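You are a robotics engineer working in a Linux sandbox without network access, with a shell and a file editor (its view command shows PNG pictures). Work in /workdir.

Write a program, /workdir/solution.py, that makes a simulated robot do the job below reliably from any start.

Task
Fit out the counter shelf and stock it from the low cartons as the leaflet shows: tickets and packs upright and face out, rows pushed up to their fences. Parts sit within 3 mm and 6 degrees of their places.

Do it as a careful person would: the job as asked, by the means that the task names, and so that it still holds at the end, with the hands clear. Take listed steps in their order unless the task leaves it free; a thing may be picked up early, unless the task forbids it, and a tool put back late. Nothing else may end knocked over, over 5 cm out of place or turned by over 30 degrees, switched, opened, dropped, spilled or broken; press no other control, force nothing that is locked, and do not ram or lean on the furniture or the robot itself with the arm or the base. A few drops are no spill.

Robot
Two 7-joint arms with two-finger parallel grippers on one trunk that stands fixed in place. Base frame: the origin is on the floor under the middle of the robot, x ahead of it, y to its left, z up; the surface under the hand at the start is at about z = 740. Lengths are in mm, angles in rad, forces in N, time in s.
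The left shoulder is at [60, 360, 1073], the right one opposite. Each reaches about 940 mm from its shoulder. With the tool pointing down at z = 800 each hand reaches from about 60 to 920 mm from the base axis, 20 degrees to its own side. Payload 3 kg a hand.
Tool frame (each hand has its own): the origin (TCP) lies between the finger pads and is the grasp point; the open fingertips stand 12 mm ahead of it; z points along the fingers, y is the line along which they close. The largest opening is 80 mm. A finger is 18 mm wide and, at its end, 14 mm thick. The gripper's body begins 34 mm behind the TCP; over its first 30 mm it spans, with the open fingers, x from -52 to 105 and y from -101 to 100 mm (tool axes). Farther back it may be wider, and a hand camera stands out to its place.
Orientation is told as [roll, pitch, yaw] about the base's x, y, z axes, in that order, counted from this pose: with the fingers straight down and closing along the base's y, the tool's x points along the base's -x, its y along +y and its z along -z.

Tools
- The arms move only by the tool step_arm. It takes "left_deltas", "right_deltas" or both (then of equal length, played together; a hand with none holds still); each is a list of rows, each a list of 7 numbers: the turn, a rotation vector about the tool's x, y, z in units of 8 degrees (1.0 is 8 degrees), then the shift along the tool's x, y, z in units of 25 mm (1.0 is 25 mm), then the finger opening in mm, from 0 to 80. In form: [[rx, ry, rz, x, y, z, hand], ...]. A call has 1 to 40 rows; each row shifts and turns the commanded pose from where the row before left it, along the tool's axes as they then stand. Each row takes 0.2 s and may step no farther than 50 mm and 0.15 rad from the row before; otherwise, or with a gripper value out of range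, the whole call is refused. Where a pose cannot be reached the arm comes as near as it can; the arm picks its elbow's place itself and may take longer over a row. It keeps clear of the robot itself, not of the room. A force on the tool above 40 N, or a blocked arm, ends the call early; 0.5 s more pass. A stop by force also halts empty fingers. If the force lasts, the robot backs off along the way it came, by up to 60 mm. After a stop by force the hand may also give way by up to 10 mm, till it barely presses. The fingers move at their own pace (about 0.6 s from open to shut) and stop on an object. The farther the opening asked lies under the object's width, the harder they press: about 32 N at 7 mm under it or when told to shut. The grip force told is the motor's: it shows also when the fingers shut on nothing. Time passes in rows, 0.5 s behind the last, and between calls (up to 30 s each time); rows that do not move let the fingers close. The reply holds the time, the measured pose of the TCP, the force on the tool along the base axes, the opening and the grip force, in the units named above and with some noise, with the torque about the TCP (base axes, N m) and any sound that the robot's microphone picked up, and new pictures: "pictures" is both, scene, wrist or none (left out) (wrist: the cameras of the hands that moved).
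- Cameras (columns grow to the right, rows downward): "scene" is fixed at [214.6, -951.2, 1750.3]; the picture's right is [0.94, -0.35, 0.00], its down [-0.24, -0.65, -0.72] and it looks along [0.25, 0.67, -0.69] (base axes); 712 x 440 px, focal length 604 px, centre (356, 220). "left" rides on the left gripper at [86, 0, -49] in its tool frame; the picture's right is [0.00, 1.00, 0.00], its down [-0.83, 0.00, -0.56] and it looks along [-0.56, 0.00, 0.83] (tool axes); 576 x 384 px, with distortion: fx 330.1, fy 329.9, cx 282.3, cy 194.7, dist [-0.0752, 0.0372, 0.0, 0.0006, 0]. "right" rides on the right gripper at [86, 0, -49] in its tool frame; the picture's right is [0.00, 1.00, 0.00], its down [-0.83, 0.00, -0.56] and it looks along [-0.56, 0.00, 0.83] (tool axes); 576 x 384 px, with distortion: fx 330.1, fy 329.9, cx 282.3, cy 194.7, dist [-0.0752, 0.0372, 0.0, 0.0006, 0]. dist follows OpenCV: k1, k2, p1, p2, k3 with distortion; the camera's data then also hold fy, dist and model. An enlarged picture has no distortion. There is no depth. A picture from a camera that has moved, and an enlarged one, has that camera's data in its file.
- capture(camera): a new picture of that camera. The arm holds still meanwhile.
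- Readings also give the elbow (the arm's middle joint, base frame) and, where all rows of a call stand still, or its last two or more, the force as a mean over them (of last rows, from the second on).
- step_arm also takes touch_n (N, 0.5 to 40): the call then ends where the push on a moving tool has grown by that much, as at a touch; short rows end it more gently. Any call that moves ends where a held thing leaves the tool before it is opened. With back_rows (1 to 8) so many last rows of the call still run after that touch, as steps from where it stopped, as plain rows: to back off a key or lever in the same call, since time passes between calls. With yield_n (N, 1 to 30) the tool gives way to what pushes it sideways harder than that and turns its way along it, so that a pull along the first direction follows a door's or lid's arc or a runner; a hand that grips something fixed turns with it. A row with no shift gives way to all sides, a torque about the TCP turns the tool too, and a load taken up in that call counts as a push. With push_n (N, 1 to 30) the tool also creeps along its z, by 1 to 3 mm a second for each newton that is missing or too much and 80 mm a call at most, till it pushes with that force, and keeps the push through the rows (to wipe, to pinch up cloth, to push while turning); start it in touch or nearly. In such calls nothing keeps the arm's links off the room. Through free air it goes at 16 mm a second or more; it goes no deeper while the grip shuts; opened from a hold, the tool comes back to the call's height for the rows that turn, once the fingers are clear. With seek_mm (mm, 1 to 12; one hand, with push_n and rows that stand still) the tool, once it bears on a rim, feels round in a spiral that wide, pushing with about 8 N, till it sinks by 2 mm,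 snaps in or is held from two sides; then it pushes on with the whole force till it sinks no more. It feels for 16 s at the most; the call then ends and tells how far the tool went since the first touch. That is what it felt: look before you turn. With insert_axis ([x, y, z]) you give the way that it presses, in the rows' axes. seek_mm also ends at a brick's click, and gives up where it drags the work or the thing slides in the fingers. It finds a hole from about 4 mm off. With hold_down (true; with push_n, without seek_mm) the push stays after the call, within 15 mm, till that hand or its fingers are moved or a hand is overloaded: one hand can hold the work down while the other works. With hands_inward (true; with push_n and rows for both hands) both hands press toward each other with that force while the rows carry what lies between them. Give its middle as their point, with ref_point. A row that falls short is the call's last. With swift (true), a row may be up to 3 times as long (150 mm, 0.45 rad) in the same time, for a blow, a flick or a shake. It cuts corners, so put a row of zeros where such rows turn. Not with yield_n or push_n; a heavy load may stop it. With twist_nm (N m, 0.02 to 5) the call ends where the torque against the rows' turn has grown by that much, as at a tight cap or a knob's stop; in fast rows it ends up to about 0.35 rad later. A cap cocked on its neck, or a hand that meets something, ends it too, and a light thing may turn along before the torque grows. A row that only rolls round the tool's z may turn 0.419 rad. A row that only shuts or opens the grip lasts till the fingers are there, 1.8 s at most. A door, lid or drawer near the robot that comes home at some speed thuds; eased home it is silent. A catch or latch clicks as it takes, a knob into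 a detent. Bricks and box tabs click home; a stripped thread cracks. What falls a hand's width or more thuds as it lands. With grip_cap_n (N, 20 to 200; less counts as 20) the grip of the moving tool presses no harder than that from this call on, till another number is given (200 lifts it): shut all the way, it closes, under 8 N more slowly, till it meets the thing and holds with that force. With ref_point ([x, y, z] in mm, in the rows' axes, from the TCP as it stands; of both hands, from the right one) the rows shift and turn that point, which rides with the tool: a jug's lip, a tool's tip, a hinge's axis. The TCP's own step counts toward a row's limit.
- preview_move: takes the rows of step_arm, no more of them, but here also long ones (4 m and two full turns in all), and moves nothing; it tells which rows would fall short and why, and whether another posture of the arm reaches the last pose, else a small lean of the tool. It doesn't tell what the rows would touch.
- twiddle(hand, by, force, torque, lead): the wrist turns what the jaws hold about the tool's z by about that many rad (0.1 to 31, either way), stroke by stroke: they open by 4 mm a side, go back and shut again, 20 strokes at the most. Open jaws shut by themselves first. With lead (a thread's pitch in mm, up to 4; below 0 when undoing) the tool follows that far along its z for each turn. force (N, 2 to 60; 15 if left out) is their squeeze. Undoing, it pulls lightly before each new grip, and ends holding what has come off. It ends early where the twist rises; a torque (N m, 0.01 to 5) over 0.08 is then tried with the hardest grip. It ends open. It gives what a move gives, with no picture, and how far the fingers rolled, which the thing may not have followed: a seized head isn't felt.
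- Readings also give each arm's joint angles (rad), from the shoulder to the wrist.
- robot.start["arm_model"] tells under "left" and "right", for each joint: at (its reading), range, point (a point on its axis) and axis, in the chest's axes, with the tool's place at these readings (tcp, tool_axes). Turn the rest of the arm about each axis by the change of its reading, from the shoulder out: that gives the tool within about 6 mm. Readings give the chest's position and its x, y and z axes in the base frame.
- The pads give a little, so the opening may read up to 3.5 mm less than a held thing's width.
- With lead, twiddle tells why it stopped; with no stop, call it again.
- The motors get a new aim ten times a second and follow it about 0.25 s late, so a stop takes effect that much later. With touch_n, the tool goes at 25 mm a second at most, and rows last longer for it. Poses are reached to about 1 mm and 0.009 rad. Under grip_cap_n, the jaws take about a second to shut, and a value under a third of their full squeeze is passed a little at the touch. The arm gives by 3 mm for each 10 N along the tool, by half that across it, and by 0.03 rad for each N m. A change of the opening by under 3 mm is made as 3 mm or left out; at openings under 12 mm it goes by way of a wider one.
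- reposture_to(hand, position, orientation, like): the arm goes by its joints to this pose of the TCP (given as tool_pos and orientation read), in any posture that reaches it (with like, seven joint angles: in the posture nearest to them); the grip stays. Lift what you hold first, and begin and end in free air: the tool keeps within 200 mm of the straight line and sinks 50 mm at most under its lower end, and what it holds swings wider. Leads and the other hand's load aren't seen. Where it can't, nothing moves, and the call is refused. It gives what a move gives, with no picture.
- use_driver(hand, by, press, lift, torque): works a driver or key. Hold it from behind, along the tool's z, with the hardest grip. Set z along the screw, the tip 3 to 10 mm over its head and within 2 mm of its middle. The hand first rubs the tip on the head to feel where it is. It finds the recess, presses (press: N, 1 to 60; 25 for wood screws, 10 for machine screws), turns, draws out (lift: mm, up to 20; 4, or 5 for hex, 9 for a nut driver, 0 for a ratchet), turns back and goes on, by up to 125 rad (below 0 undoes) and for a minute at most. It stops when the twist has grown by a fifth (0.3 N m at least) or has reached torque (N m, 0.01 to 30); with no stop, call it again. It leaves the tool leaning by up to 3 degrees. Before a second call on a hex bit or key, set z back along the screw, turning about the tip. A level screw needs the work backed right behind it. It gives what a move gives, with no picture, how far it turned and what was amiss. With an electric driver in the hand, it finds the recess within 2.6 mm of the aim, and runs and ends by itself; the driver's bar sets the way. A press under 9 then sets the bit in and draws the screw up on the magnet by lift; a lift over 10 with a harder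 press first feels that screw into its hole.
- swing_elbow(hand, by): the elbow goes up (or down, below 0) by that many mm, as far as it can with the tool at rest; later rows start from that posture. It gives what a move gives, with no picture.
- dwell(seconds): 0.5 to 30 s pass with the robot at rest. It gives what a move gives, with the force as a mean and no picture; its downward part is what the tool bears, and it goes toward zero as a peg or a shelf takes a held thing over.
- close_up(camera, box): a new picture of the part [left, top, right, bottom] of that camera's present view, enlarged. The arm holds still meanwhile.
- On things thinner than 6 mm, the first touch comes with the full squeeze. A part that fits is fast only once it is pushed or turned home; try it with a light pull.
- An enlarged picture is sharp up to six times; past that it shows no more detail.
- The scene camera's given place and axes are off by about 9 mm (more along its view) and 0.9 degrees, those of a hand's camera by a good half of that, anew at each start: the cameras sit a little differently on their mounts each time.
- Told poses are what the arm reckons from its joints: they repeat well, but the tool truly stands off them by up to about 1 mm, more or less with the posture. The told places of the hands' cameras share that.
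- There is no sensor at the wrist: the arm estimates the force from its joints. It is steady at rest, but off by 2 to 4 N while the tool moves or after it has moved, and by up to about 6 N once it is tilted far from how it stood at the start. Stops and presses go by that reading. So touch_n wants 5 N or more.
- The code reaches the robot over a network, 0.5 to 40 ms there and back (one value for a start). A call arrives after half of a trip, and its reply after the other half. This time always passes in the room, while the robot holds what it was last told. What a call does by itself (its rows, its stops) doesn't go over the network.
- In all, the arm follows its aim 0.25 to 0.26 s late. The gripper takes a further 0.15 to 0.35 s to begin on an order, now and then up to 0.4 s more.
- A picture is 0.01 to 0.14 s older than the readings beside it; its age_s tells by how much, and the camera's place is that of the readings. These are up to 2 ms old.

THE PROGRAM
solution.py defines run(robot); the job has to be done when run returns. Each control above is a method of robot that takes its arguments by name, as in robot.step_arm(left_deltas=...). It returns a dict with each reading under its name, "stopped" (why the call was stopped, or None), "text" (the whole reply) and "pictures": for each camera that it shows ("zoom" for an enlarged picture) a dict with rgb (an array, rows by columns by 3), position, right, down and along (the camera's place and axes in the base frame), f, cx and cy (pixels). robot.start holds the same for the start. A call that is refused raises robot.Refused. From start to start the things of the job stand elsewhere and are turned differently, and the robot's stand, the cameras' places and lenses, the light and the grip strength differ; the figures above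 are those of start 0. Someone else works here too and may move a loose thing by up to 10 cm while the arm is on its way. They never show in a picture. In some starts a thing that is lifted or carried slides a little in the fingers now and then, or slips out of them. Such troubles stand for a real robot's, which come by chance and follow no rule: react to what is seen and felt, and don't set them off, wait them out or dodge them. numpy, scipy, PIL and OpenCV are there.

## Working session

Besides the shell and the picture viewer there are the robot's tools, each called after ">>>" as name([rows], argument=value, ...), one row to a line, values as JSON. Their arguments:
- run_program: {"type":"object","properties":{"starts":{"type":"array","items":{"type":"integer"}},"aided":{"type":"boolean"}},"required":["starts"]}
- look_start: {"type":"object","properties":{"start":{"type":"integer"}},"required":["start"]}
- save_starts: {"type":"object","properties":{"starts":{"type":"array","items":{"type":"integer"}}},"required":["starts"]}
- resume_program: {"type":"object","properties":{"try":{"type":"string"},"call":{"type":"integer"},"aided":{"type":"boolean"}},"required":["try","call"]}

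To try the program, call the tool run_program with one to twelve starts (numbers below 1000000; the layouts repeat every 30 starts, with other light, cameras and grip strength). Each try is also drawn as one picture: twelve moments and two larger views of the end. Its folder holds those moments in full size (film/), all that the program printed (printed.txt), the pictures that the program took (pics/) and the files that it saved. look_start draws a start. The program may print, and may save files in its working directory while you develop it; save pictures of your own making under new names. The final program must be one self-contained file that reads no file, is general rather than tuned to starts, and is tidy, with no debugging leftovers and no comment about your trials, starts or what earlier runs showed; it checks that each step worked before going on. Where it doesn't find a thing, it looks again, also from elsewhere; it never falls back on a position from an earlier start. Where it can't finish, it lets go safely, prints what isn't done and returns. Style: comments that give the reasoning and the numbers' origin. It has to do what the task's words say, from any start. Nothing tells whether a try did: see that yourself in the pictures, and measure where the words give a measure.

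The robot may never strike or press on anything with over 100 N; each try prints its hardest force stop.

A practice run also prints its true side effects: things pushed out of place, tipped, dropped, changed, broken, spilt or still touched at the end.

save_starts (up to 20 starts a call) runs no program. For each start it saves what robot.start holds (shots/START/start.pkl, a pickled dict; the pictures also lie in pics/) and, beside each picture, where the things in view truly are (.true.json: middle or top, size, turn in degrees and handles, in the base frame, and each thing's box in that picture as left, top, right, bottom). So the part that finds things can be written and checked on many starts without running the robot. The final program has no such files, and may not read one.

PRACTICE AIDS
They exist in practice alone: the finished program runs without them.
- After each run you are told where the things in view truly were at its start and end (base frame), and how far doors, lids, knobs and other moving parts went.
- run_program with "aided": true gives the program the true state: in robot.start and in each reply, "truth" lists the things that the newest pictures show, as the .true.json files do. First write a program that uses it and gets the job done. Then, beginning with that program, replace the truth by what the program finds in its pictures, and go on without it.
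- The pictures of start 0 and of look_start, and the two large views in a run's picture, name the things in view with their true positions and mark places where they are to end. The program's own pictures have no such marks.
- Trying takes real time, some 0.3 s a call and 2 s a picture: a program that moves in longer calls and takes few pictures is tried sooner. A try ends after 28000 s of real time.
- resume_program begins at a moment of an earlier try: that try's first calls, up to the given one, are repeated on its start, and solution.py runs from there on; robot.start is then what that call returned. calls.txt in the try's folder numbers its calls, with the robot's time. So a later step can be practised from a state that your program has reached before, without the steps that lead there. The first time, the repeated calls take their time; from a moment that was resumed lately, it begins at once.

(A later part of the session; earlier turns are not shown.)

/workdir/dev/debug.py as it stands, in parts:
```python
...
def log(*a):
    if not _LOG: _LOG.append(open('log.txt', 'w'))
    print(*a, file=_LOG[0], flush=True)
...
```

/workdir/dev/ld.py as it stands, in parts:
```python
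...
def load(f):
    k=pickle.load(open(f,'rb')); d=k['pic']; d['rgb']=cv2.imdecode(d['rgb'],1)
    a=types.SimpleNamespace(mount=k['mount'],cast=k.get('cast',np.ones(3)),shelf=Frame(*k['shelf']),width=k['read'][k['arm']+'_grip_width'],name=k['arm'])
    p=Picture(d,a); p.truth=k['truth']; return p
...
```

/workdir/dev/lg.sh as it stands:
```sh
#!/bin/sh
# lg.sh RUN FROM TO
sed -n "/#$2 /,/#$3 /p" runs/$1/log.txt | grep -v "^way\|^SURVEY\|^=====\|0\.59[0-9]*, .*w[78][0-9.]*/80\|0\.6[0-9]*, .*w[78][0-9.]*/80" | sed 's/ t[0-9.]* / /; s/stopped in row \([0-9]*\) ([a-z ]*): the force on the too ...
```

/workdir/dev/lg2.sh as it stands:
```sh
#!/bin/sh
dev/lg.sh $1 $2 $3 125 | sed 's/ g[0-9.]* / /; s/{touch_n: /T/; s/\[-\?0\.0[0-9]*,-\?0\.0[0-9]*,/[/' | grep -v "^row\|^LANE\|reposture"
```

```bash
cd /workdir; python3 - <<'E'
import glob,re,numpy as np
rows=[]
for f in sorted(glob.glob('runs/*/log.txt')):
    for l in open(f):
        m=re.match(r'HELD carried (\d+) (.*?) \[(.*?)\] tilt (\d+)',l)
        if m: rows.append((f.split('/')[1],m[1],m[2],np.array(m[3].split(),float),int(m[4])))
print(len(rows))
a=np.array([r[3] for r in rows]); print(np.percentile(a,[1,10,50,90,99],0))
for r in rows:
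    if abs(r[3][1])>2 or abs(r[3][2])>3 or r[4]>2: print(r)
print('--- rows y')
for f in sorted(glob.glob('runs/06[3-9]*/log.txt')):
    kind=None; first=False
    for l in open(f):
        if l.startswith('====='): kind=l[6:].strip(); first=True; touch=None
        if l.startswith('touch'): touch=l[6:].strip()
        m=re.match(r'row (\d+) (\S+) \[(.*?)\] (\S+)',l)
        if m and first:
            first=False; v=np.array(m[3].split(),float)
            tz=float(touch.strip('[]').split()[2]) if touch else 0
            if abs(v[1])>1.5 or tz>3: print(f.split('/')[1],kind,m[1],m[2],v[:2],m[4],touch)
E
grep -n "def slide" -A22 src/50_righting.py; grep -n "def press" -A22 src/50_righting.py
```

```text
631
[[-1.861 -2.265 -8.021]
 [-1.21  -1.46  -0.55 ]
 [-0.05  -0.2    0.05 ]
 [ 1.13   1.1    0.78 ]
 [ 1.864  2.308  2.133]]
('015_start16', '267', 'pocket pack', array([-0.41, -1.53, -6.88]), 0)
('017_start11', '226', 'travel pack', array([-0.05,  1.47, -4.68]), 0)
('017_start20', '37', 'divider', array([ 0.75, -2.38,  0.51]), 0)
('017_start20', '240', 'travel pack', array([ -0.02,  -1.06, -11.96]), 1)
('017_start62', '248', 'travel pack', array([ 0.21, -2.08, -0.15]), 1)
('017_start62', '303', 'travel pack', array([ 0.01, -3.06, -0.77]), 1)
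('017_start65', '53', 'divider', array([ 0.79, -2.23, -0.21]), 0)
('019_start48', '281', 'lavender pack', array([-1.3 , -0.56, -0.3 ]), 13)
('019_start48', '300', 'lavender pack', array([-0.03, -1.72, -0.29]), 13)
('019_start48', '346', 'pocket pack', array([-1.2 , -1.14, -0.98]), 16)
('019_start48', '365', 'pocket pack', array([-0.33, -1.32,  0.16]), 16)
('019_start48', '430', 'travel pack', array([-0.8 , -1.43,  0.64]), 17)
('020_start20', '38', 'divider', array([ 0.74, -2.83,  0.19]), 0)
('020_start20', '238', 'purple ticket', array([-0.71, -2.54, -0.66]), 0)
('020_start30', '72', 'divider', array([ 0.02, -2.2 , -8.18]), 0)
('020_start40', '165', 'long fence', array([-0.77, -0.45, -7.37]), 0)
('021_start20', '38', 'divider', array([ 0.17, -2.07, -0.3 ]), 0)
('021_start20', '65', 'divider', array([-0.16, -2.66, -0.01]), 0)
('021_start20', '151', 'short fence', array([ 0.08, -2.03,  0.51]), 0)
('024_start66', '118', 'divider', array([ 0.14,  2.24, -0.18]), 0)
('024_start67', '82', 'divider', array([-0.24, -2.18, -0.53]), 0)
('024_start68', '114', 'divider', array([ -0.63,   2.52, -20.6 ]), 5)
('024_start68', '193', 'long fence', array([-0.49,  2.57,  0.05]), 0)
('024_start69', '38', 'divider', array([-0.31,  2.16, -0.06]), 0)
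('024_start75', '200', 'short fence', array([-0.3 ,  2.12, -0.01]), 1)
('039_start11', '249', 'yellow ticket', array([ 0.04,  2.93, -2.28]), 1)
('046_start66', '84', 'divider', array([ 0.77, -2.2 ,  0.61]), 0)
('046_start66', '228', 'divider', array([0.22, 2.22, 2.37]), 1)
('047_start68', '289', 'divider', array([-1.15,  3.25,  4.61]), 0)
('047_start68', '670', 'yellow ticket', array([0.19, 2.32, 3.97]), 0)
('047_start68', '781', 'purple ticket', array([ 1.08,  2.66, -0.43]), 0)
('047_start73', '430', 'long fence', array([-1.21,  2.28,  1.99]), 8)
('048_start78', '85', 'divider', array([-0.81, -2.05, -0.39]), 0)
('049_start80', '44', 'divider', array([ 0.53, -2.42, -0.08]), 0)
('049_start82', '117', 'long fence', array([ 0.19, -2.28, -0.5 ]), 0)
('060_start85', '443', 'blue ticket', array([-0.34,  1.1 , -7.65]), 0)
('060_start87', '196', 'long fence', array([-0.86, -1.17,  0.95]), 180)
('061_start89', '134', 'divider', array([ -1.87,   0.8 , -14.31]), 0)
('062_start91', '172', 'divider', array([ 1.14, -2.11,  0.22]), 0)
('067_start1057', '84', 'divider', array([  0.37,  -1.13, -13.57]), 0)
('067_start1057', '201', 'long fence', array([ 1.3 , -0.37, -8.94]), 0)
('067_start1057', '281', 'purple ticket', array([ 1.28, -2.04,  0.46]), 1)
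('067_start1064', '40', 'divider', array([ -1.81,   0.09, -11.19]), 0)
('067_start1064', '123', 'long fence', array([ 0.08, -2.13, -0.32]), 0)
('067_start28', '44', 'divider', array([-0.58,  2.4 , -0.03]), 0)
('067_start28', '62', 'divider', array([-0.57,  2.08, -0.13]), 0)
('067_start7', '58', 'divider', array([-1.14,  2.04,  0.63]), 0)
--- rows y
063_start95 travel pack 18.0 130.0 272 0.56 [0.21 1.86] 0.7 [0.37 0.77 1.11]
063_start95 travel pack 90.0 130.0 308 0.54 [-0.5  -1.64] -0.8 [-0.12 -0.02 -0.33]
063_start97 lavender pack 75.0 -130.0 403 0.52 [0.19 0.2 ] -0.4 [0.21 0.17 4.37]
063_start98 lavender pack 45.0 -130.0 444 0.49 [-0.9   1.11] 0.1 [ 1.1   0.44 14.24]
063_start99 pocket pack 17.0 0.0 361 0.49 [0.82 0.76] -0.1 [0.34 0.58 8.01]
063_start99 lavender pack 45.0 -130.0 435 0.47 [-0.02  1.63] -0.2 [-0.3   0.53 -0.3 ]
067_start1037 lavender pack 45.0 -130.0 427 0.37 [ 0.43 -3.51] -0.2 [ 0.17 -0.94 -0.01]
067_start1057 travel pack 18.0 130.0 311 0.59 [0.23 0.77] 0.5 [0.08 0.44 3.79]
067_start1057 travel pack 54.0 130.0 325 0.59 [-0.97 -0.22] 0.6 [-0.4  -0.17  5.79]
067_start1064 pocket pack 17.0 0.0 324 0.58 [ 0.92 -0.73] -0.1 [0.31 0.15 4.28]
067_start1064 lavender pack 15.0 -130.0 384 0.45 [0.99 0.4 ] -0.3 [0.56 0.14 7.84]
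067_start1075 pocket pack 51.0 0.0 577 0.59 [0.1  0.44] 0.1 [ 0.59 -0.46  3.27]
067_start1075 lavender pack 15.0 -130.0 625 0.57 [0.29 0.07] 0.1 [ 0.24 -0.27  3.87]
067_start1075 lavender pack 75.0 -130.0 655 0.45 [ 1.28 -1.33] -0.3 [ 0.27 -0.52  4.86]
067_start11 pocket pack 51.0 0.0 385 0.58 [ 0.57 -1.57] -0.5 [ 0.32 -0.26 -0.57]
067_start11 lavender pack 105.0 -130.0 499 0.56 [1.12 1.71] 0.3 [0.13 0.25 0.54]
067_start17 travel pack 54.0 130.0 276 0.65 [-0.46  1.58] 0.3 [0.32 0.03 0.02]
067_start18 travel pack 18.0 130.0 287 0.49 [0.44 2.27] -0.1 [0.35 1.   0.56]
067_start18 travel pack 54.0 130.0 301 0.5 [0.13 2.64] 1.2 [0.12 0.46 0.26]
067_start18 lavender pack 45.0 -130.0 425 0.52 [ 0.96 -2.79] -0.6 [-0.55 -0.01  8.07]
067_start28 travel pack 18.0 130.0 296 0.6 [1.04 1.57] 0.5 [0.44 0.52 0.69]
067_start28 travel pack 90.0 130.0 332 0.6 [-0.66  0.44] 0.1 [-0.28  0.15  3.2 ]
067_start7 travel pack 54.0 130.0 315 0.62 [-1.14  0.96] 0.2 [-0.4   0.39  6.2 ]
067_start8 travel pack 54.0 130.0 340 0.62 [0.15 1.52] -0.2 [0.28 1.01 0.34]
067_start8 pocket pack 85.0 0.0 424 0.57 [-0.84  1.52] 0.2 [-0.19 -0.2  -0.76]
64:def slide(arm, kind, frame, along, shift):
65-    """Shifts a standing pack by a pinch so far along it, near its end."""
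66-    grasp = frame @ grip_on(arm, kind, arm.side * along)
67-    arm.opening = kind.thickness + 4
68-    arm.move(*arm.way_to(grasp.shifted(60 * UP)))
69-    if arm.touch_down(grasp.shifted(20 * UP), grasp) and arm.pose.origin[2] > grasp.origin[2] + 10:
70-        raise Trouble("the fingers did not get round its end")
71-    arm.grip(0, grip_cap_n=20)
72-    arm.feel(arm.pose.shifted(shift), pace=2, touch_n=8)
73-    let_go(arm)
74-
75-
76-def tip_up(arm, kind, frame):
77-    """Stands a leaning pack up by drawing its highest edge round the edge that it stands on."""
78-    lean = lean_of(frame)
79-    if lean < 0:
80-        frame, lean = frame @ HALF_TURN, -lean
81-    wide, tall = kind.thickness - 2 * PACK_ROUNDING, kind.height - 2 * PACK_ROUNDING
82-    span, balance = np.hypot(wide, tall), np.arctan2(wide, tall)
83-    high = press(arm, kind, frame([-wide / 2, 0, -PACK_ROUNDING]) + PACK_ROUNDING * UP, heading(frame))
84-    # Pictures make a steep lean look less than it is; then the height of that edge tells it better.
85-    felt = balance + np.arccos(min((high - CARTON_Z - 2 * PACK_ROUNDING + 1) / span, 1))
86-    log('TIP', np.degrees(lean), np.degrees(felt), high)
40:def press(arm, kind, point, yaw):
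41-    """Sets the fingertips, spread along a thing, on this point of it; returns their height."""
42-    pose = fingertips(arm, point, yaw)
43-    arm.opening = 0.25 * kind.length
44-    arm.move(*arm.way_to(pose.at_height(WARY_Z)))
45-    if not arm.touch_down(pose.shifted(12 * UP), pose.shifted(-14 * UP)) or arm.pose.origin[2] > pose.origin[2] + 12:
46-        raise Trouble("the fingertips did not come down on it")
47-    return arm.pose.origin[2] - TIP
48-
49-
50-def drag(arm, *poses):
51-    """Takes the thing along under the fingertips, whose rubber holds better than any floor."""
52-    stopped = arm.feel(*poses, pace=3, push_n=5)
53-    arm.move(arm.pose.shifted(20 * UP), pace=4)
54-    if stopped:
55-        raise Trouble("it could not be dragged")
56-
57-
58-def haul(arm, kind, point, yaw, shift, turn=0.0):
59-    """Shifts a lying thing, and turns it, by this point of its upper face."""
60-    press(arm, kind, point, yaw)
61-    drag(arm, arm.pose.moved(shift, turn))
62-
```

```bash
cd /workdir; ls runs/067_start18 | grep -v "^p[0-9]" | head -20; head -c 600 runs/067_start18/printed.txt; python3 - <<'E'
import glob,re,numpy as np,pickle
# true final y errors of plates and packs, from the last truth in which each appears
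for d in sorted(glob.glob('runs/067*')):
    ps=sorted(glob.glob(d+'/p[0-9]*.pkl'))
    last={}
    shelf=None
    for p in ps:
        for t in pickle.load(open(p,'rb'))['truth'] or []:
            last.setdefault(t['name'],[]).append(t)
    if d.endswith('18'): print({k:v[-1] for k,v in last.items() if 'shelf' in k or 'ticket' in k}, list(last))
E
```

```text
calls.txt
film
film.png
log.txt
pics
printed.txt
solution.py
{'blue price ticket': {'name': 'blue price ticket', 'centre': [439.0, 230.0, 782.0], 'size': [80.0, 3.0, 51.0], 'yaw': -90.0, 'tilt': 2, 'foot_top_z': [756.0, 807.0]}, 'yellow price ticket': {'name': 'yellow price ticket', 'centre': [441.0, 99.0, 782.0], 'size': [80.0, 3.0, 51.0], 'yaw': -90.0, 'tilt': 2, 'foot_top_z': [756.0, 807.0]}, 'purple price ticket': {'name': 'purple price ticket', 'centre': [440.0, -29.0, 781.0], 'size': [80.0, 3.0, 51.0], 'yaw': -90.0, 'tilt': 0, 'foot_top_z': [756.0, 807.0]}} ['lane divider', 'long front fence', 'blue price ticket', 'short front fence', 'yellow price ticket', 'purple price ticket', 'lavender wipes pack', 'pocket wipes pack', 'travel wipes pack']
```

```bash
cd /workdir; cat > dev/ends.py <<'E'
import glob,sys,numpy as np,pickle
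for d in sorted(sum((glob.glob(f'runs/{r}*') for r in sys.argv[1:]),[])):
    last={}; sh=None
    for p in sorted(glob.glob(d+'/p[0-9]*.pkl')):
        P=pickle.load(open(p,'rb'))
        if P.get('shelf'): sh=np.array(P['shelf'][0])
        if sh is None: continue
        for t in P['truth'] or []:
            c=np.array(t['centre'])-sh
            if abs(c[1])<215 and -35<c[0]<140 and t['tilt']<8:
                last[t['name'][:4],int(round(c[1]/25)),int(c[0]//t['size'][1]) if 'pack' in t['name'] else 0]=np.array(t['centre'])
    D=[v for k,v in last.items() if k[0]=='lane']
    if len(D)!=4: print(d,len(D)); continue
    y0=np.mean([v[1] for v in D])
    f=lambda n:[round(float((v[1]-y0+65)%130-65),1) for k,v in sorted(last.items()) if k[0] in n]
    print(d[5:],round(sh[1]-y0,1),'div x',[int(v[0]) for v in D],'fence',f(('long','shor')),'tick',f(('blue','yell','purp')),'T',f(('trav',)),'P',f(('pock',)),'L',f(('lave',)))
E
python3 dev/ends.py 060 061 062 067
```

```text
runs/060_start84 3
060_start85 -0.6 div x [642, 641, 643, 643] fence [1.0, 1.0, 0.0] tick [0.0] T [] P [] L []
runs/060_start86 0
060_start87 -0.6 div x [542, 543, 542, 541] fence [] tick [] T [] P [] L []
runs/061_start88 3
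runs/061_start89 2
runs/061_start90 1
runs/061_start91 3
runs/062_start87 3
062_start89 1.7 div x [593, 592, 593, 592] fence [0.2, 0.2, 0.2] tick [0.2, 0.2, 0.2] T [] P [] L []
062_start91 1.8 div x [643, 642, 643, 641] fence [0.5, 1.5, -0.5] tick [] T [] P [] L []
067_start1037 1.2 div x [641, 642, 642, 642] fence [0.0, 0.0, 1.0] tick [1.0, 0.0, 1.0] T [0.0, -1.0, -1.0] P [0.0, 1.0, 1.0] L [1.0, -3.0]
067_start1057 0.6 div x [593, 593, 593, 592] fence [0.0, 0.0, 0.0] tick [0.0, 0.0, 0.0] T [-1.0, 0.0] P [0.0, -1.0] L [1.0, 0.0]
067_start1064 1.7 div x [592, 591, 593, 591] fence [0.0, 0.0, 0.0] tick [1.0, 0.0, 1.0] T [1.0, -1.0] P [1.0, 1.0, 1.0] L [1.0, 0.0]
067_start1075 -1.0 div x [642, 641, 643, 643] fence [0.8, -0.2, -0.2] tick [-0.2, -0.2, -0.2] T [-0.2, 0.8] P [0.8, 0.8] L [0.8, -0.2]
067_start1077 0.2 div x [543, 542, 541, 543] fence [0.0, 0.0, 0.0] tick [1.0, 0.0, 0.0] T [-1.0, -1.0] P [0.0, 0.0, 1.0] L [0.0, 1.0]
067_start11 0.4 div x [692, 692, 692, 693] fence [-0.2, -0.2, 0.8] tick [0.8, 0.8, 0.8] T [-0.2, -0.2, -1.2] P [-1.2, -1.2] L [0.8, 1.8]
067_start17 1.1 div x [643, 643, 642, 641] fence [1.0, 0.0, 1.0] tick [-1.0, 1.0, 0.0] T [-1.0, 0.0, 0.0] P [1.0, 1.0, 0.0] L [0.0, 0.0]
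067_start18 0.7 div x [543, 543, 543, 543] fence [0.0, 0.0, 0.0] tick [0.0, 1.0, -1.0] T [1.0, -2.0] P [1.0, 1.0] L [0.0, 1.0]
067_start19 1.2 div x [642, 642, 643, 642] fence [0.0, 0.0, 0.0] tick [1.0, 0.0, 1.0] T [-1.0, 1.0, 1.0] P [1.0, 1.0, 1.0] L [1.0, 1.0]
067_start28 -1.1 div x [592, 593, 592, 593] fence [-0.2, -0.2, 0.8] tick [-0.2, 0.8, -0.2] T [-0.2, -0.2] P [0.8, 0.8] L [-1.2, 1.8]
067_start7 -0.1 div x [592, 592, 593, 592] fence [0.0, 0.0, 1.0] tick [0.0, 0.0, 0.0] T [0.0, 0.0] P [0.0, 1.0] L [0.0, 0.0]
067_start8 -0.6 div x [593, 593, 593, 593] fence [0.0, 0.0, 0.0] tick [0.0, -1.0, 1.0] T [1.0, -1.0] P [2.0, 2.0] L [0.0, -1.0, -1.0]
```

```bash
cd /workdir; sed -n 1,40p src/50_righting.py; sed -n "/^class Arm/,\$p" src/10_base.py
```

```text
# ---------------------------------------------------------------- standing it up again

# What the gripper shows from below, in the tool's frame: x from and to, y from and to, z, and
# whether the part moves with the fingers. These are the pads, their flanks, the body and the camera.
UNDERSIDE = ((-9, 9, 0, 14, TIP, 1), (-9, 9, 0, 27, -12, 1), (-18, 18, 0, 101, -35, 0), (-52, 106, 0, 20, -44, 0))
GIVE = 2.5                 # fingertips may be sent this far into a floor: a touch stops them
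WARY_Z = 870.0             # under this the fingertips could meet a pack, so they go down by touch
HANDS_APART = 53.0         # two grippers that cross on one thing clear each other at this distance


def depth_in(points, boxes):
    """How far the points have to rise to be above all these upright boxes."""
    depth = 0.0
    for frame, half in boxes:
        local = frame.inverse()(points)
        depth = np.max((half[2] - local[:, 2]) * np.all(abs(local[:, :2]) < half[:2], 1), initial=depth)
    return depth


def clearance(pose, opening, boxes, spare=0):
    """How far the gripper has to rise from this pose to clear the boxes, with so much to spare beside it."""
    points = np.vstack([grid(np.linspace(x0 - spare, x1 + spare, 24), np.linspace(y0, y1, 18) + moves * opening / 2, z)
                        for x0, x1, y0, y1, z, moves in UNDERSIDE]).reshape(-1, 3)
    return depth_in(pose(np.vstack([points, points * [1, -1, 1]])), boxes)


def fingertips(arm, point, yaw):
    """The hand with its tips at this point, turned the way round that suits the wrist."""
    return min((hand(*point + TIP * UP, yaw + turn) for turn in (0, np.pi)),
               key=lambda pose: abs(arm.angles(pose)[2] + 0.5 * arm.side))


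def upper_face(kind, frame):
    """The middle of a lying thing's upper face."""
    return kind.middle(frame).origin + kind.thickness / 2 * UP


def press(arm, kind, point, yaw):
class Arm:
    """One arm, moved to poses in the base frame."""

    def __init__(self, robot, name):
        self.robot, self.name = robot, name
        self.side = 1 if name == "left" else -1
        self.shoulder = np.array([60.0, self.side * 360.0, 1073.0])
        self.reply = robot.start
        self.opening = 80.0
        self.mount = np.zeros(6)     # how the camera sits off its told pose
        self.shelf = None            # the shelf's frame as this arm reckons it
        self.cast = np.ones(3)       # the camera's colour cast
        self.load = None             # what the fingers hold
        self.bias = Frame()
        self.picture(robot.start["pictures"][name])

    def read(self, what):
        return np.array(self.reply[f"{self.name}_{what}"], float)

    @property
    def width(self):
        return float(self.read("grip_width"))

    @property
    def force(self):
        return self.read("contact_force")

    @property
    def told(self):
        return hand(*self.read("tool_pos"), *self.read("orientation")[::-1])

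    @property
    def pose(self):
        return Frame(self.told.origin + self.bias.origin, self.bias.axes @ self.told.axes)

    def picture(self, data):
        # The tool's readings stand off the camera's by a steady millimetre or so. Everything is
        # measured by camera, so the readings are brought into line with it.
        picture = Picture(data, self)
        self.bias = Frame(picture.tool.origin - self.told.origin, picture.tool.axes @ self.told.axes.T)
        return picture

    def look(self):
        """A picture after a short rest, since pictures are a little older than their pose."""
        self.step([[0.0] * 6], pictures="wrist")
        return self.picture(self.reply["pictures"][self.name])

    def step(self, rows, **options):
        """Plays rows at the present opening; returns why they were stopped, or None."""
        rows = [[float(v) for v in row] + [float(min(self.opening, 80))] for row in rows]
        for first in range(0, len(rows), MAX_ROWS):
            deltas = {f"{self.name}_deltas": rows[first:first + MAX_ROWS]}
            self.reply = self.robot.step_arm(**deltas, **options)
            self.check_load()
            if self.reply["stopped"] or "out of reach" in self.reply["text"]:
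                break
        return self.reply["stopped"]

    def check_load(self):
        load = self.load
        if load and ("left the tool" in str(self.reply["stopped"])
                     or self.width < max(0.6 * load.width, self.opening + 1)):
            self.load = None
            raise Astray("it slipped out of the fingers", load.kind, self.pose @ load.grip.inverse())

    def angles(self, pose):
        """Roll, pitch and yaw; the yaw is cut where the wrist's joint has its stop."""
        roll, pitch, yaw = Rotation.from_matrix((pose @ FINGERS_DOWN).axes).as_euler("xyz")
        middle = -self.side * 1.0
        return np.array([roll, pitch, middle + wrap(yaw - middle)])

    def between(self, start, goal, pace=ROW_MM):
        """Poses along the straight line from start to goal, a row apart."""
        angles = self.angles(start)
        shift, turn = goal.origin - start.origin, self.angles(goal) - angles
        count = int(max(np.linalg.norm(shift) / pace, np.abs(turn).sum() / ROW_RAD)) + 1
        return [hand(*(start.origin + share * shift), *(angles + share * turn)[::-1])
                for share in np.arange(1, count + 1) / count]

    def feel(self, *poses, pace=ROW_MM, **options):
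        """Moves through the poses, pace mm a row at most; returns whether something stopped it."""
        rows, last = [], self.pose
        for goal in poses:
            for pose in self.between(last, goal, pace):
                step, last = last.inverse() @ pose, pose
                rows.append([*Rotation.from_matrix(step.axes).as_rotvec(degrees=True) / 8,
                             *step.origin / 25])
        stopped = bool(self.step(rows, **options))
        if not stopped and "push_n" not in options and np.linalg.norm(self.pose.origin - last.origin) > 10:
            raise Trouble(f"the {self.name} arm does not reach {last.origin.round()}")
        return stopped

    def touch_down(self, *poses):
        """Goes through the poses, slowly to the last; returns whether it touched something. The
        force reading may start up falsely on the quick part, so the slow part is always tried."""
        self.feel(*poses[:-1], touch_n=7)
        return self.feel(poses[-1], pace=2, touch_n=5.5)

    def move(self, *poses, pace=ROW_MM):
        """Moves through free air."""
        if self.feel(*poses, pace=pace):
            raise Trouble(f"the {self.name} arm was stopped: {self.reply['stopped']}")

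    def stretch(self, place):
        """How far out from the shoulder a place lies."""
        return np.linalg.norm((place.origin - self.shoulder)[:2])

    def reaches(self, pose):
        """Whether the hand can work in this pose and above it."""
        return NEAR < self.stretch(pose) < REACH and self.excess(pose) <= 0

    def excess(self, pose, margin=0.0):
        """By how much the wrist would be too far from the shoulder, or (below 0) too near."""
        offset = pose([0, 0, -WRIST_BACK]) - self.shoulder
        x, y, z = offset @ pose.axes
        span = np.hypot(z, np.hypot(x, y) - WRIST_ASIDE)
        return span - np.clip(span, WRIST_SPAN[0] + margin, WRIST_SPAN[1] - margin)

    def awkwardness(self, pose):
        """Roughly how many mm a pose is out of bounds: by the arm's reach, by bringing the wrist
        near the trunk, or by the wrist's stop."""
        twist = abs(self.angles(pose)[2] + self.side * 1.0)
        return (abs(self.excess(pose, 12)) + max(0, TRUNK_X - pose([0, 0, -WRIST_BACK])[0])
                + 200 * max(0, twist - 2.8))

    def within_reach(self, pose):
        """The pose, moved level to or from the shoulder as far as the arm needs."""
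        outward = unit((pose([0, 0, -WRIST_BACK]) - self.shoulder) * [1, 1, 0])
        for _ in range(4):
            pose = pose.shifted(-self.excess(pose) * outward)
        return pose

    def way_to(self, goal, height=CLEAR_Z):
        """The poses of a way that leads up, across at a safe height, and down."""
        up, over = (pose.at_height(max(pose.origin[2], height)) for pose in (self.pose, goal))
        return [*map(self.within_reach, [up, *self.between(up, over)]), goal]

    def take_posture(self, joints):
        """Keeps the tool's pose, with the arm as near to these joint angles as it can be."""
        try:
            self.reply = self.robot.reposture_to(
                hand=self.name, position=self.read("tool_pos").tolist(),
                orientation=self.read("orientation").tolist(), like=list(joints))
        except self.robot.Refused:
            pass

    def look_down(self, eye, yaw=0.0):
        """A picture straight down from this point, or from as near to it as the arm comes. The
        hand has to lean for that; it leans whichever way keeps the wrist within reach."""
        tilted = [hand(0, 0, 0, yaw - self.side * quarter * np.pi / 2, CAMERA_LEAN) for quarter in (1, 0, 2, -1)]
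        goal = self.within_reach(min((pose.shifted(eye - pose(CAMERA(self.mount[:3]))) for pose in tilted),
                                     key=self.awkwardness))
        step = self.pose.inverse() @ goal
        near = np.linalg.norm(step.origin) < 70 and step.axes[0, 0] > 0.98
        self.opening = 80.0
        self.move(*([goal] if near else self.way_to(goal)))
        return self.look()

    def grip(self, opening, **options):
        self.opening = opening
        self.step([[0.0] * 6] * 2, **options)
```

```bash
cd /workdir; sed -n 298,432p src/60_job.py; sed -n 86,279p src/50_righting.py
```

```text
    def right_pack(self, kind, frame, stray):
        """One move toward standing a pack up."""
        arm, middle, carton = self.active, kind.middle(frame), None
        if abs(lean_of(frame)) < 1.3 and stray.tried["tip"] < 3:
            stray.tried["tip"] += 1
            if abs(lean_of(frame)) > 0.6 and plough(arm, kind, frame, self.obstacles()):
                return
            if abs(lean_of(frame)) < 0.9:
                return tip_up(arm, kind, frame)
        if not self.between_cartons(middle):
            guess = Frame.at(*middle.origin[:2], BENCH_Z + CARTON.height, np.pi / 2)
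            score, carton = sightings(arm.look_down(middle.at_height(1150).origin), CARTON, guess, (60, 150), 0.45)[0]
            log('CARTON', score, carton.origin, np.degrees(carton.yaw))
            carton = carton if score > 0.05 else None
        fits = kind.height < kind.span
        if fits and not stray.failures % 2 and self.pass_back(stray, facing(kind, frame), carton):
            return
        if carton:
            # Rolling it up takes the whole carton: the pack's foot has to lie in the middle of it.
            way = carton.axes[:, 1] * np.sign(carton.axes[:, 1] @ frame.axes[:, 2])
            shift = (carton.origin + (kind.height / 2 + 8) * way * (not fits) - middle.origin) * [1, 1, 0]
            if fits and self.clear_out(Frame(middle.origin, carton.axes), 125) or self.clear_out(carton, 170):
                return
            if np.linalg.norm(shift) > 12:
                turn = wrap(carton.yaw + np.pi / 2 - heading(frame), np.pi)
                return haul(arm, kind, upper_face(kind, frame), heading(frame), shift, turn)
        if fits or self.on_shelf(middle):
            raise Trouble("there is no room to take it")
        roll_up(arm, kind, frame)
        self.use(None)

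    def shift_rack(self, by):
        """Hauls the rack toward the shelf, by a free pair of its rails."""
        arm = self.use(self.worker(self.rack))
        point = min((self.rack.at_height(RAILS_Z)([x, 0, 0]) for x in RACK_SLOTS[2:]),
                    key=lambda point: clearance(fingertips(arm, point, self.rack.yaw), 40, self.boxes()))
        haul(arm, DIVIDER, point, self.rack.yaw, by * self.rack.axes[:, 0])
        self.note_rack(self.rack @ Frame([by, 0, 0]))

    def return_rack(self):
        off = self.rack.inverse()(self.rack_place.origin)[0]
        if abs(off) > 20:
            self.shift_rack(off)

    def fit_gap(self, kind, middle):
        """Suits the gap between rack and shelf to a plate that has fallen into it. If the plate rests on
        one side, a narrower gap makes it stand out enough to be pressed on. If it lies on the bench,
        a wider one makes room for the fingers."""
        x, y, _ = self.shelf.inverse()(middle.origin)
        gap = self.rack.inverse()(self.shelf([LEDGE_X, y, 0]))[0] - RACK_HALF[0]
        rests = middle.origin[2] + kind.height / 2 * abs(middle.axes[2, 2]) > RAILS_Z - 1
        by = max(0, gap - (kind.height - 20)) if rests else min(0, gap - WIDE_GAP)
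        log('GAP', gap, rests, by)
        if not 0 < LEDGE_X - x < gap or abs(by) < 4:
            return False
        self.shift_rack(by)
        return True

    def draw_in(self, kind, middle):
        """Draws a plate that hangs into the gap beside the rack a stroke toward the rack's middle. The
        fingertips hold it level while they are over the outer pair of rails, or over the holders."""
        x = self.rack.inverse()(middle.origin)[0]
        spots = np.array([[0, y, z] for y in np.linspace(-1, 1, 11) * kind.length / 4
                          for z in np.linspace(-1, 1, 21) * min(kind.height / 2 - 9, 16)])
        for ledge in (self.rack.at_height(RAILS_Z) @ Frame([np.sign(x) * RACK_SLOTS[-1], 0, 0]),
                      self.shelf @ Frame([HOLDER_X, 0, HOLDER_Z])):
            outside = np.sign(x) * (ledge.inverse() @ middle)(spots)[:, 0]
            best = np.argmin(5 * abs(outside) + np.linalg.norm(spots, axis=1))
            spot, shift = middle(spots[best]), -np.sign(x) * (outside[best] + 15) * ledge.axes[:, 0]
            rests = -10 < outside[best] < 12 and spot[2] > RAILS_Z - 2
            if abs(x) > RACK_SLOTS[-1] and rests and not blocked(kind, middle, shift, 0, self.boxes()):
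                haul(self.active, kind, np.r_[spot[:2], ledge.origin[2] + kind.thickness], heading(middle), shift)
                return True
        return False

    def drag_free(self, kind, middle):
        """Drags a plate that lies flat to the nearest place on the same floor where there is room to
        take it, and turns it square on the way. Along the rails it slides best."""
        floor, half = self.rack.at_height(RAILS_Z), np.subtract(RACK_HALF, 8)
        if middle.origin[2] < RACK_Z:
            floor, half = self.shelf.at_height(BENCH_Z), np.array([160, 170])
        elif self.on_shelf(middle):
            floor, half = self.shelf @ Frame([DECK_DEPTH / 2, 0, 0]), np.array([DECK_DEPTH / 2, SHELF_HALF])
        if np.any(abs(floor.inverse()(middle.origin)) > [*half + (8, 70), 10]):
            return False
        flat = Frame.at(*middle.origin[:2], floor.origin[2] + kind.thickness / 2, heading(middle),
                        np.sign(lean_of(middle)) * np.pi / 2)
        boxes, turns = self.obstacles(), wrap(floor.yaw - heading(middle) + np.pi / 2 * np.arange(4))
        ways = sorted((3 * abs(x) + abs(y) + 100 * abs(turn), x, y, turn) for turn in turns[abs(turns) < 2]
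                      for x in range(-80, 81, 4) for y in (-120, -60, -20, 0, 20, 60, 120) if np.hypot(x, y) > 5)
        for spare in SPARES:
            for _, x, y, turn in ways:
                shift = floor.axes @ [x, y, 0]
                goal = flat.moved(shift, turn)
                if (np.all(abs(floor.inverse()(goal.origin)[:2]) <= half)
                        and not blocked(kind, flat, shift, turn, boxes)
                        and edge_grip(self.arms, kind, facing(kind, kind.top(goal)), boxes, spare)):
                    haul(self.active, kind, flat.origin, heading(middle), shift, turn)
                    return True
        return False

    def can_wait(self, kind, frame):
        """A plate that lies low and off the deck is in nobody's way, and is easier to get at once the
        others of its kind have left the rack."""
        corners = frame([[0, y * kind.length, z] for y in (-0.5, 0.5) for z in (0, -kind.height)])
        x, _, z = self.shelf.inverse()(corners).max(0)
        return x < RAIL[0] and z < 5 and any(thing.kind is kind and thing.sure for thing in self.standing)

    def right_plate(self, kind, frame, stray):
        """One move toward standing a plate in the rack again; returns whether there was room for any.
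        The likeliest move comes first, but after three tries it makes way for the others."""
        arm, frame, lean = self.active, facing(kind, frame), abs(lean_of(frame))
        moves = {
            "swing": lambda: lean < 1.2 and pull_up(arm, kind, frame, self.homes[kind], self.obstacles(), 6),
            "graze": lambda: lean < 1.2 and pull_up(arm, kind, frame, self.homes[kind], self.obstacles(), 2),
            "shove": lambda: lean < 1.2 and shove(arm, kind, frame, self.boxes()),
            "take": lambda: np.sin(lean) > 0.93 and self.pass_back(stray, frame),
            "draw": lambda: self.draw_in(kind, kind.middle(frame)),
            "gap": lambda: self.fit_gap(kind, kind.middle(frame)),
            "drag": lambda: self.drag_free(kind, kind.middle(frame))}
        names = "swing shove graze draw" if lean < 0.9 else "take draw gap swing drag graze"
        for name in sorted(names.split(), key=lambda name: stray.tried[name] // 3):
            stray.tried[name] += 1
            log('MOVE', name)
            if moves[name]():
                return True
            stray.tried[name] -= 1
        log('MOVE none')
        return False

    def stands_again(self, kind, frame):
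        """Whether a thing stands upright about here; if so it is noted for taking."""
        arm = self.use(self.worker(frame))
        guess = Frame.at(*frame.origin, heading(frame))
        frame = inspect(arm, kind, guess, (10, 25))
    log('TIP', np.degrees(lean), np.degrees(felt), high)
    lean = np.clip(felt, lean, lean + 0.3)

    def edge(angle):
        back = span * np.sin(angle - balance) + 2 * PACK_ROUNDING * angle
        return Frame.at(yaw=heading(frame))([back, 0, span * np.cos(angle - balance)])

    drag(arm, *(arm.pose.shifted(edge(angle) - edge(lean)) for angle in np.linspace(lean, 0, 16)))


def plough(arm, kind, frame, boxes):
    """Pushes a steeply leaning pack from behind, if there is room, over the carton's wall. It rises
    on its foot, or else it slides until it lies flat."""
    if lean_of(frame) < 0:
        frame = frame @ HALF_TURN
    lean, rear = lean_of(frame), frame([kind.thickness / 2 - PACK_ROUNDING, 0, -PACK_ROUNDING])
    stroke = (kind.height - 2 * PACK_ROUNDING) * np.sin(lean) + PACK_ROUNDING * lean
    touching = Frame.at(*rear[:2], CARTON_Z + max(CARTON.height, kind.height - 43), heading(frame))
    way = [fingertips(arm, touching([PACK_ROUNDING + 9 + x, 0, 0]), heading(frame)) for x in (7, 3 - stroke, 8 - stroke)]
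    if not arm.reaches(way[0]) or any(clearance(pose, 0.25 * kind.length, boxes) for pose in way):
        return False
    arm.opening = 0.25 * kind.length
    sweep(arm, way)
    return True


def roll_up(arm, kind, frame):
    """Stands a lying pack up on its foot, if it is too tall to fit between the fingers: one
    fingertip hooks under the top while the other bears on the face near the foot."""
    floor = press(arm, kind, upper_face(kind, frame), heading(frame)) - kind.thickness
    foot = Frame.at(*frame([0, 0, -kind.height])[:2], floor, np.arctan2(*frame.axes[1::-1, 2]))
    camera = -arm.side * np.sign(foot.axes[0, 0]) * np.pi / 2
    hook, rise = 6.5, kind.thickness - 6.5      # the hooking tip's height, and the other's above it

    def holding(angle, opening):
        # The hand turns with the pack, but by 0.9 rad at most, or its body would meet the floor.
        edge = Frame([PACK_ROUNDING, 0, PACK_ROUNDING])
        pack = foot @ edge @ Frame.at(-PACK_ROUNDING * angle, pitch=-angle) @ edge.inverse()
        tilt = max(np.arcsin(rise / opening), angle - 0.9)
        return pack @ Frame.at(kind.height, 0, hook, pitch=tilt) @ hand(-opening / 2, 0, TIP, camera)

    last, beyond = holding(0, kind.span), 8 * foot.axes[:, 0]
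    arm.move(arm.pose.shifted(30 * UP))
    arm.opening = kind.span
    arm.move(*arm.way_to(last.shifted(beyond + 110 * UP)))
    if arm.touch_down(last.shifted(beyond + 56 * UP), last.shifted(beyond + 50 * UP)):
        raise Trouble("something is in the way of the hand")
    arm.reply = arm.robot.swing_elbow(hand=arm.name, by=-90)     # keeps the wrist off its stop
    if arm.feel(last.shifted(beyond + 3 * UP), last.shifted(3 * UP), touch_n=8):
        if np.linalg.norm(arm.pose.origin - last.origin) > 7:
            raise Trouble("the fingers did not get round it")
    arm.move(last.shifted(-2 * UP), pace=2)
    for degrees in range(0, 86, 5):
        arm.opening = kind.span * np.interp(degrees, [50, 75], [1, 0.75])
        pose = holding(np.radians(degrees), arm.opening)
        ease = np.clip(0.25 * (arm.force[2] - 10), -1.5, 3)      # about 10 N keep the foot from sliding
        arm.move((arm.pose @ last.inverse() @ pose).shifted(ease * UP))
        last = pose
    arm.move(arm.pose.shifted(8 * UP), arm.pose.shifted(25 * UP - 3 * beyond), pace=5)


def sweep(arm, way):
    """Lowers the open fingers at the start of the way and moves them slowly along it."""
    arm.move(*arm.way_to(way[0].at_height(WARY_Z)))
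    arm.touch_down(way[0].shifted(9 * UP), way[0])
    short = max(0, arm.pose.origin[2] - way[0].origin[2])
    if short > 9:
        raise Trouble("the fingers did not get round it")
    arm.feel(*(pose.shifted(share * short * UP) for pose, share in zip(way, np.linspace(1.3, 0, len(way)))),
             pace=3, touch_n=8)


def straddling(arm, kind, frame, along, angle, back, depth):
    """The hand across the top of a plate that has swung on its foot to this lean; so far back
    from the top toward the foot, and with the tips so far under the top."""
    foot = Frame.at(*frame([0, 0, -kind.height]), heading(frame))
    x, z = kind.height * np.sin(angle) - np.sign(lean_of(frame)) * back, kind.height * np.cos(angle)
    return foot @ grip_on(arm, kind, along).at_height(z - depth + TIP).shifted([x, 0, 0])


def pull_up(arm, kind, frame, home, boxes, bite):
    """Takes a leaning plate: one finger catches its top edge and swings it up about its foot, going
    deeper as it does, and then both close on it. Where the boxes are in the way the fingers keep
    higher; if that leaves less than this bite, nothing is done."""
    lean = lean_of(frame)
    opening = 22 if abs(lean) < 0.9 else 30      # the other finger has to clear the sloping face
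    back = opening / 2 - 1
    stages = [(lean, back - 6, 9), *((lean + share * (np.sign(lean) * back / kind.height - lean), back,
                                      9 + 16 * share ** 2) for share in np.linspace(0, 1, 9))]

    def plan(along):
        way = [straddling(arm, kind, frame, along, *stage) for stage in stages]
        rises = np.array([clearance(pose, opening, boxes) for pose in way])
        rises[-1] = max(rises[-1], clearance(way[-1], kind.thickness, boxes))
        lack = max(0, bite - min(np.array(stages)[:, 2] - rises))
        return lack, rises.max() + abs(along) / 20, along, [pose.shifted(rise * UP) for pose, rise in zip(way, rises)]

    lack, _, along, way = min(map(plan, np.linspace(-1, 1, 21) * (kind.length / 2 - 8)))
    if lack:
        return False
    arm.opening = opening
    sweep(arm, way)
    close_on(arm, Load(kind, grip_on(arm, kind, along).at_height(-8), kind.thickness, home), kind.squeeze)
    return True


def shove(arm, kind, frame, boxes):
    """Pushes a leaning plate 30 mm along, so that its end comes free of the one it leans on."""
    for end in (1, -1):
        way = [straddling(arm, kind, frame, end * (kind.length / 2 + past), lean_of(frame), -3, 22)
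               for past in (16, -21, -17)]
        if arm.reaches(way[0]) and not clearance(way[0], 22, boxes):
            arm.opening = 22
            sweep(arm, way)
            return True
    return False


def blocked(kind, middle, shift, turn, boxes):
    """Whether a lying plate would run into one of the boxes if it were shifted and turned so."""
    face = [[0, y, z] for y in np.linspace(-0.47, 0.47, 24) * kind.length
            for z in np.linspace(-1, 1, 8) * (kind.height / 2 - 5)]
    way = [middle.moved(share * shift, share * turn)(face) for share in np.linspace(0.1, 1, 10)]
    return depth_in(np.vstack(way), boxes) > 0


def facing(kind, frame):
    """Only a ticket has a face that matters; another plate is counted the way that suits the wrist."""
    return frame if kind in TICKETS or frame.axes[1, 1] > 0 else frame @ HALF_TURN


def bedding(pose, opening, boxes):
    """The shift and roll that let each fingertip sink by up to 4 mm, where there is no floor under
    it and as far as the gripper's body stays clear."""
    tips = [grid([-9, 0, 9], side * (opening / 2 + np.arange(-4, 15, 2)), TIP + 4 + GIVE) for side in (1, -1)]
    room = np.array([4 - depth_in(pose(tip.reshape(-1, 3)), boxes) for tip in tips])
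    for most in (4, 3, 2, 1):
        left, right = room.clip(0, most)
        bed = Frame.at(z=(left + right) / 2, roll=(left - right) / (opening + 14))
        if not clearance(pose @ bed, opening, boxes):
            return bed
    return Frame()


def edge_grip(arms, kind, frame, boxes, spare):
    """An arm and its grip on a lying thing's top and foot, with so much room to spare between the
    fingers and the boxes; or None. The grip leaves enough of the thing free for the other hand."""
    upper, end = np.sign(frame.axes[2, 0]), kind.length / 2 - 9
    alongs = [HANDS_APART / 2] if kind.is_pack else np.arange(HANDS_APART - end, end, 3)
    for along in sorted(alongs, key=lambda along: abs(along - HANDS_APART / 2)):
        for arm in arms:
            grip = (Frame.at(0, arm.side * along, -kind.height / 2, pitch=upper * np.pi / 2)
                    @ hand(0, 0, max(1, TIP - kind.thickness / 2), -arm.side * np.pi / 2))
            if arm.reaches(frame @ grip) and not any(clearance(frame @ grip, opening, boxes, max(spare, 0))
                                                     for opening in (kind.span + 2 * spare, kind.height)):
                return arm, grip if kind.is_pack else grip @ bedding(frame @ grip, kind.span, boxes)
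    return None


def take_flat(arm, kind, frame, grip):
    """Takes a lying thing by its top and foot. For a pack, a touch first tells its height exactly."""
    if kind.is_pack:
        face = upper_face(kind, frame)
        frame = frame.shifted((press(arm, kind, face, heading(frame)) - face[2]) * UP)
    grasp = frame @ grip
    above = grasp @ Frame([0, 0, -7 - kind.thickness])
    arm.move(arm.pose.at_height(max(arm.pose.origin[2], WARY_Z)))
    arm.opening = kind.span
    arm.move(*arm.way_to(above.at_height(WARY_Z), 0 if kind.is_pack else CLEAR_Z))
    arm.touch_down(above, grasp)
    if np.linalg.norm(arm.pose.origin - grasp.origin) > 5:
        raise Trouble("the fingers did not get round it")
    close_on(arm, Load(kind, grip, kind.height, frame), GENTLE)


def hand_over(giver, taker, home):
    """Passes a thing that is held by top and foot to the other hand, which takes it by its faces.
    Each hand leans by 45 degrees, so that neither wrist is strained."""
    kind, grip = giver.load.kind, giver.load.grip
    upper = np.sign(grip.origin[0])
    meet = Frame.at(430, 0, 1000, roll=giver.side * np.pi / 4) @ Frame.at(yaw=upper * giver.side * np.pi / 2)
    hold = grip_on(taker, kind, HANDS_APART - giver.side * grip.origin[1])
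    giver.move(*giver.way_to(meet @ grip), pace=CARRY_PACE)
    taker.opening = kind.thickness + 21
    taker.move(meet @ hold @ Frame([30, 0, -130]), meet @ hold @ Frame([0, 0, -50]))
    try:
        if taker.feel(meet @ hold, touch_n=6):
            raise Trouble("the other hand did not get round it")
        close_on(taker, Load(kind, hold, kind.thickness, home), kind.squeeze)
        giver.load = None
    finally:
        empty = giver if taker.load else taker
        empty.grip(empty.width + 12)
        empty.move(empty.pose @ Frame([0, 0, -40]), empty.pose @ Frame([40, 0, -130]))
```

```bash
cd /workdir; cat dev/ed.py dev/x.sh; cat dev/exp18.py; dev/lg2.sh 067_start8 236 290 | head -50
```

```text
def sub(f,a,b):
    f='/workdir/'+f; s=open(f).read(); assert s.count(a)==1,(f,a,s.count(a)); open(f,'w').write(s.replace(a,b))
def cut(f,a,b,new):
    f='/workdir/'+f; s=open(f).read(); i=s.index(a); j=s.index(b,i) if b else len(s); open(f,'w').write(s[:i]+new+s[j:])
B,SH,T,H,J='src/10_base.py','src/20_shelf.py','src/30_things.py','src/40_handling.py','src/60_job.py'
F,R='src/45_finding.py','src/50_righting.py'
#!/bin/sh
# x.sh EXPFILE : build an experiment
cd /workdir; cat src/*.py dev/debug.py dev/resume.py dev/drops.py $1 > solution.py; python3 -m py_compile solution.py
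def run(robot):
    job=after_plates(robot)
    todo=[]
    DROP['test']=lambda arm: bool(todo) and todo.pop()
    DROP["tilt"]=(.5,.7)
    for kind,x,y in STEPS[10:]:
        todo[:]=[True]; DROP["tilt"]=(.15,.4) if kind is LAVENDER else (.45,.7)
        p=job.do(kind,x,y)
        if p: print('FAILED',p); break
ATTEMPTS=3; MOVES=7
#236 r n2 [338.9,20.9,782.7] [1.496] F[0.5,-0.7,0.6] w3.0/0 {grip_cap_n: 200} 
#237 r n4 [339.6,21.7,797.2] [1.496] F[0.4,-0.9,0.0] w3.0/0  
#238 r n4 [395.3,21.6,811.7] [1.497] F[-0.2,-0.5,0.3] w3.0/0  
#239 r n3 [395.0,20.9,864.4] [1.497] F[-0.6,-2.2,0.8] w3.0/0  
#240 r n8 [491.0,-80.0,863.3] [1.564] F[-0.2,-0.2,0.6] w3.0/0  
#241 r n1 [490.0,-80.4,818.7] [1.573] F[0.5,0.3,1.1] w3.0/0 T8} 
#242 r n1 [489.8,-80.4,818.8] [1.573] F[0.6,0.2,1.0] w3.0/0 {pictures: wrist} 
HELD carried 242 purple ticket [0.91 0.58 0.51] tilt 0
#243 r n2 [490.1,-81.0,807.1] [1.572] F[0.4,-0.3,0.6] w3.0/0 T7} 
#244 r n10 [489.9,-80.0,793.1] [1.572] F[0.5,-0.4,0.6] w3.0/0 T5.5} TOUCH9
touch [-0.01  0.49  0.68]
#245 r n2 [489.9,-79.9,793.0] [1.572] F[0.3,-0.4,0.4] w12.0/12  
#246 r n7 [489.7,-80.3,834.6] [1.572] F[1.0,-0.4,-0.2] w12.0/12  
placed 248 0.4 1.0 err [-1.4  -1.6   0.06] yaw 0.0 tilt 6
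placed 250 0.44 3.5 err [ 2.1  -1.61  0.06] yaw 0.0 tilt 6
GAUGE purple ticket 1.0 -9.5
ASTRAY it does not sit in its slot
#252 r n17 [398.7,-618.6,1051.7] [0.799] F[0.7,-2.0,0.1] w80.0/80  
see purple ticket 255 1.51 [493.75 -80.45 806.56] 0.3 err [ 1.75 -1.45  0.06] yaw 0.0 tilt 6
see purple ticket 257 1.51 [494.33 -79.9  806.56] 0.3 err [ 2.33 -0.9   0.06] yaw 0.0 tilt 6
placed 259 0.37 -0.5 err [ 1.83 -0.9   0.06] yaw 0.0 tilt 6
placed 261 0.46 0.5 err [ 2.33 -0.9   0.06] yaw 0.0 tilt 6
GAUGE purple ticket -0.5 -1.3
see purple ticket 263 1.49 [494.01 -80.03 805.26] 0.5 err [ 2.01 -1.03 -1.24] yaw 0.0 tilt 6
#264 r n7 [494.3,-80.0,860.4] [1.579] F[0.3,-0.8,1.1] w11.7/12  
#265 r n2 [494.8,-80.1,810.2] [1.579] F[-1.2,-1.2,0.2] w11.7/12 T8} TOUCH2
ASTRAY the fingers did not get round it
#266 r n8 [494.2,-80.3,901.2] [1.579] F[-0.3,-0.9,-0.4] w11.7/12  
#267 r n16 [400.6,-620.5,1049.0] [0.8] F[0.5,-0.9,1.5] w11.7/12  
see purple ticket 270 1.52 [494.01 -80.23 806.56] 0.2 err [ 2.01 -1.23  0.06] yaw 0.0 tilt 6
see purple ticket 272 1.51 [494.   -80.17 806.56] 0.2 err [ 2.   -1.17  0.06] yaw 0.0 tilt 6
placed 274 0.35 -0.25 err [ 1.75 -1.18  0.06] yaw 0.0 tilt 6
placed 276 0.47 0.75 err [ 2.5  -1.17  0.06] yaw 0.0 tilt 6
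GAUGE purple ticket -0.2 -2.0
see purple ticket 278 1.44 [494.08 -80.05 804.58] 0.7 err [ 2.08 -1.05 -1.92] yaw 0.0 tilt 6
#279 r n7 [494.9,-79.4,860.4] [1.585] F[-0.6,-0.3,0.2] w12.2/12  
#280 r n2 [493.1,-80.0,790.9] [1.585] F[-1.4,-0.6,2.5] w12.2/12 T8} 
#281 r n2 [491.4,-80.2,790.6] [1.578] F[-6.0,-1.9,3.4] w3.0/0 {grip_cap_n: 200} 
#282 r n4 [494.1,-79.8,805.8] [1.585] F[0.3,-0.7,1.1] w3.0/0  
#283 r n2 [494.2,-80.0,820.6] [1.585] F[0.4,-0.4,1.8] w3.0/0  
#284 r n2 [493.6,-80.8,863.8] [1.585] F[-0.3,-0.5,0.3] w3.0/0  
#285 r n1 [491.1,-80.0,864.8] [1.576] F[0.9,-1.2,1.0] w3.0/0  
#286 r n1 [488.7,-80.7,819.5] [1.567] F[0.2,-0.2,1.7] w3.0/0 T8} 
#287 r n1 [488.8,-80.8,819.7] [1.567] F[0.3,-0.2,1.6] w3.0/0 {pictures: wrist} 
HELD carried 287 purple ticket [0.8  0.93 2.2 ] tilt 1
#288 r n2 [490.7,-79.9,808.4] [1.576] F[-0.1,0.0,2.5] w3.0/0 T7} 
#289 r n10 [490.5,-80.5,797.3] [1.567] F[0.4,-1.1,1.7] w3.0/0 T5.5} TOUCH9
touch [ 0.47 -0.09  4.39]
#290 r n3 [490.4,-81.0,790.8] [1.574] F[-0.4,-0.1,2.0] w3.0/0 {push_n: 8,seek_mm: 3} the right tool went si
```

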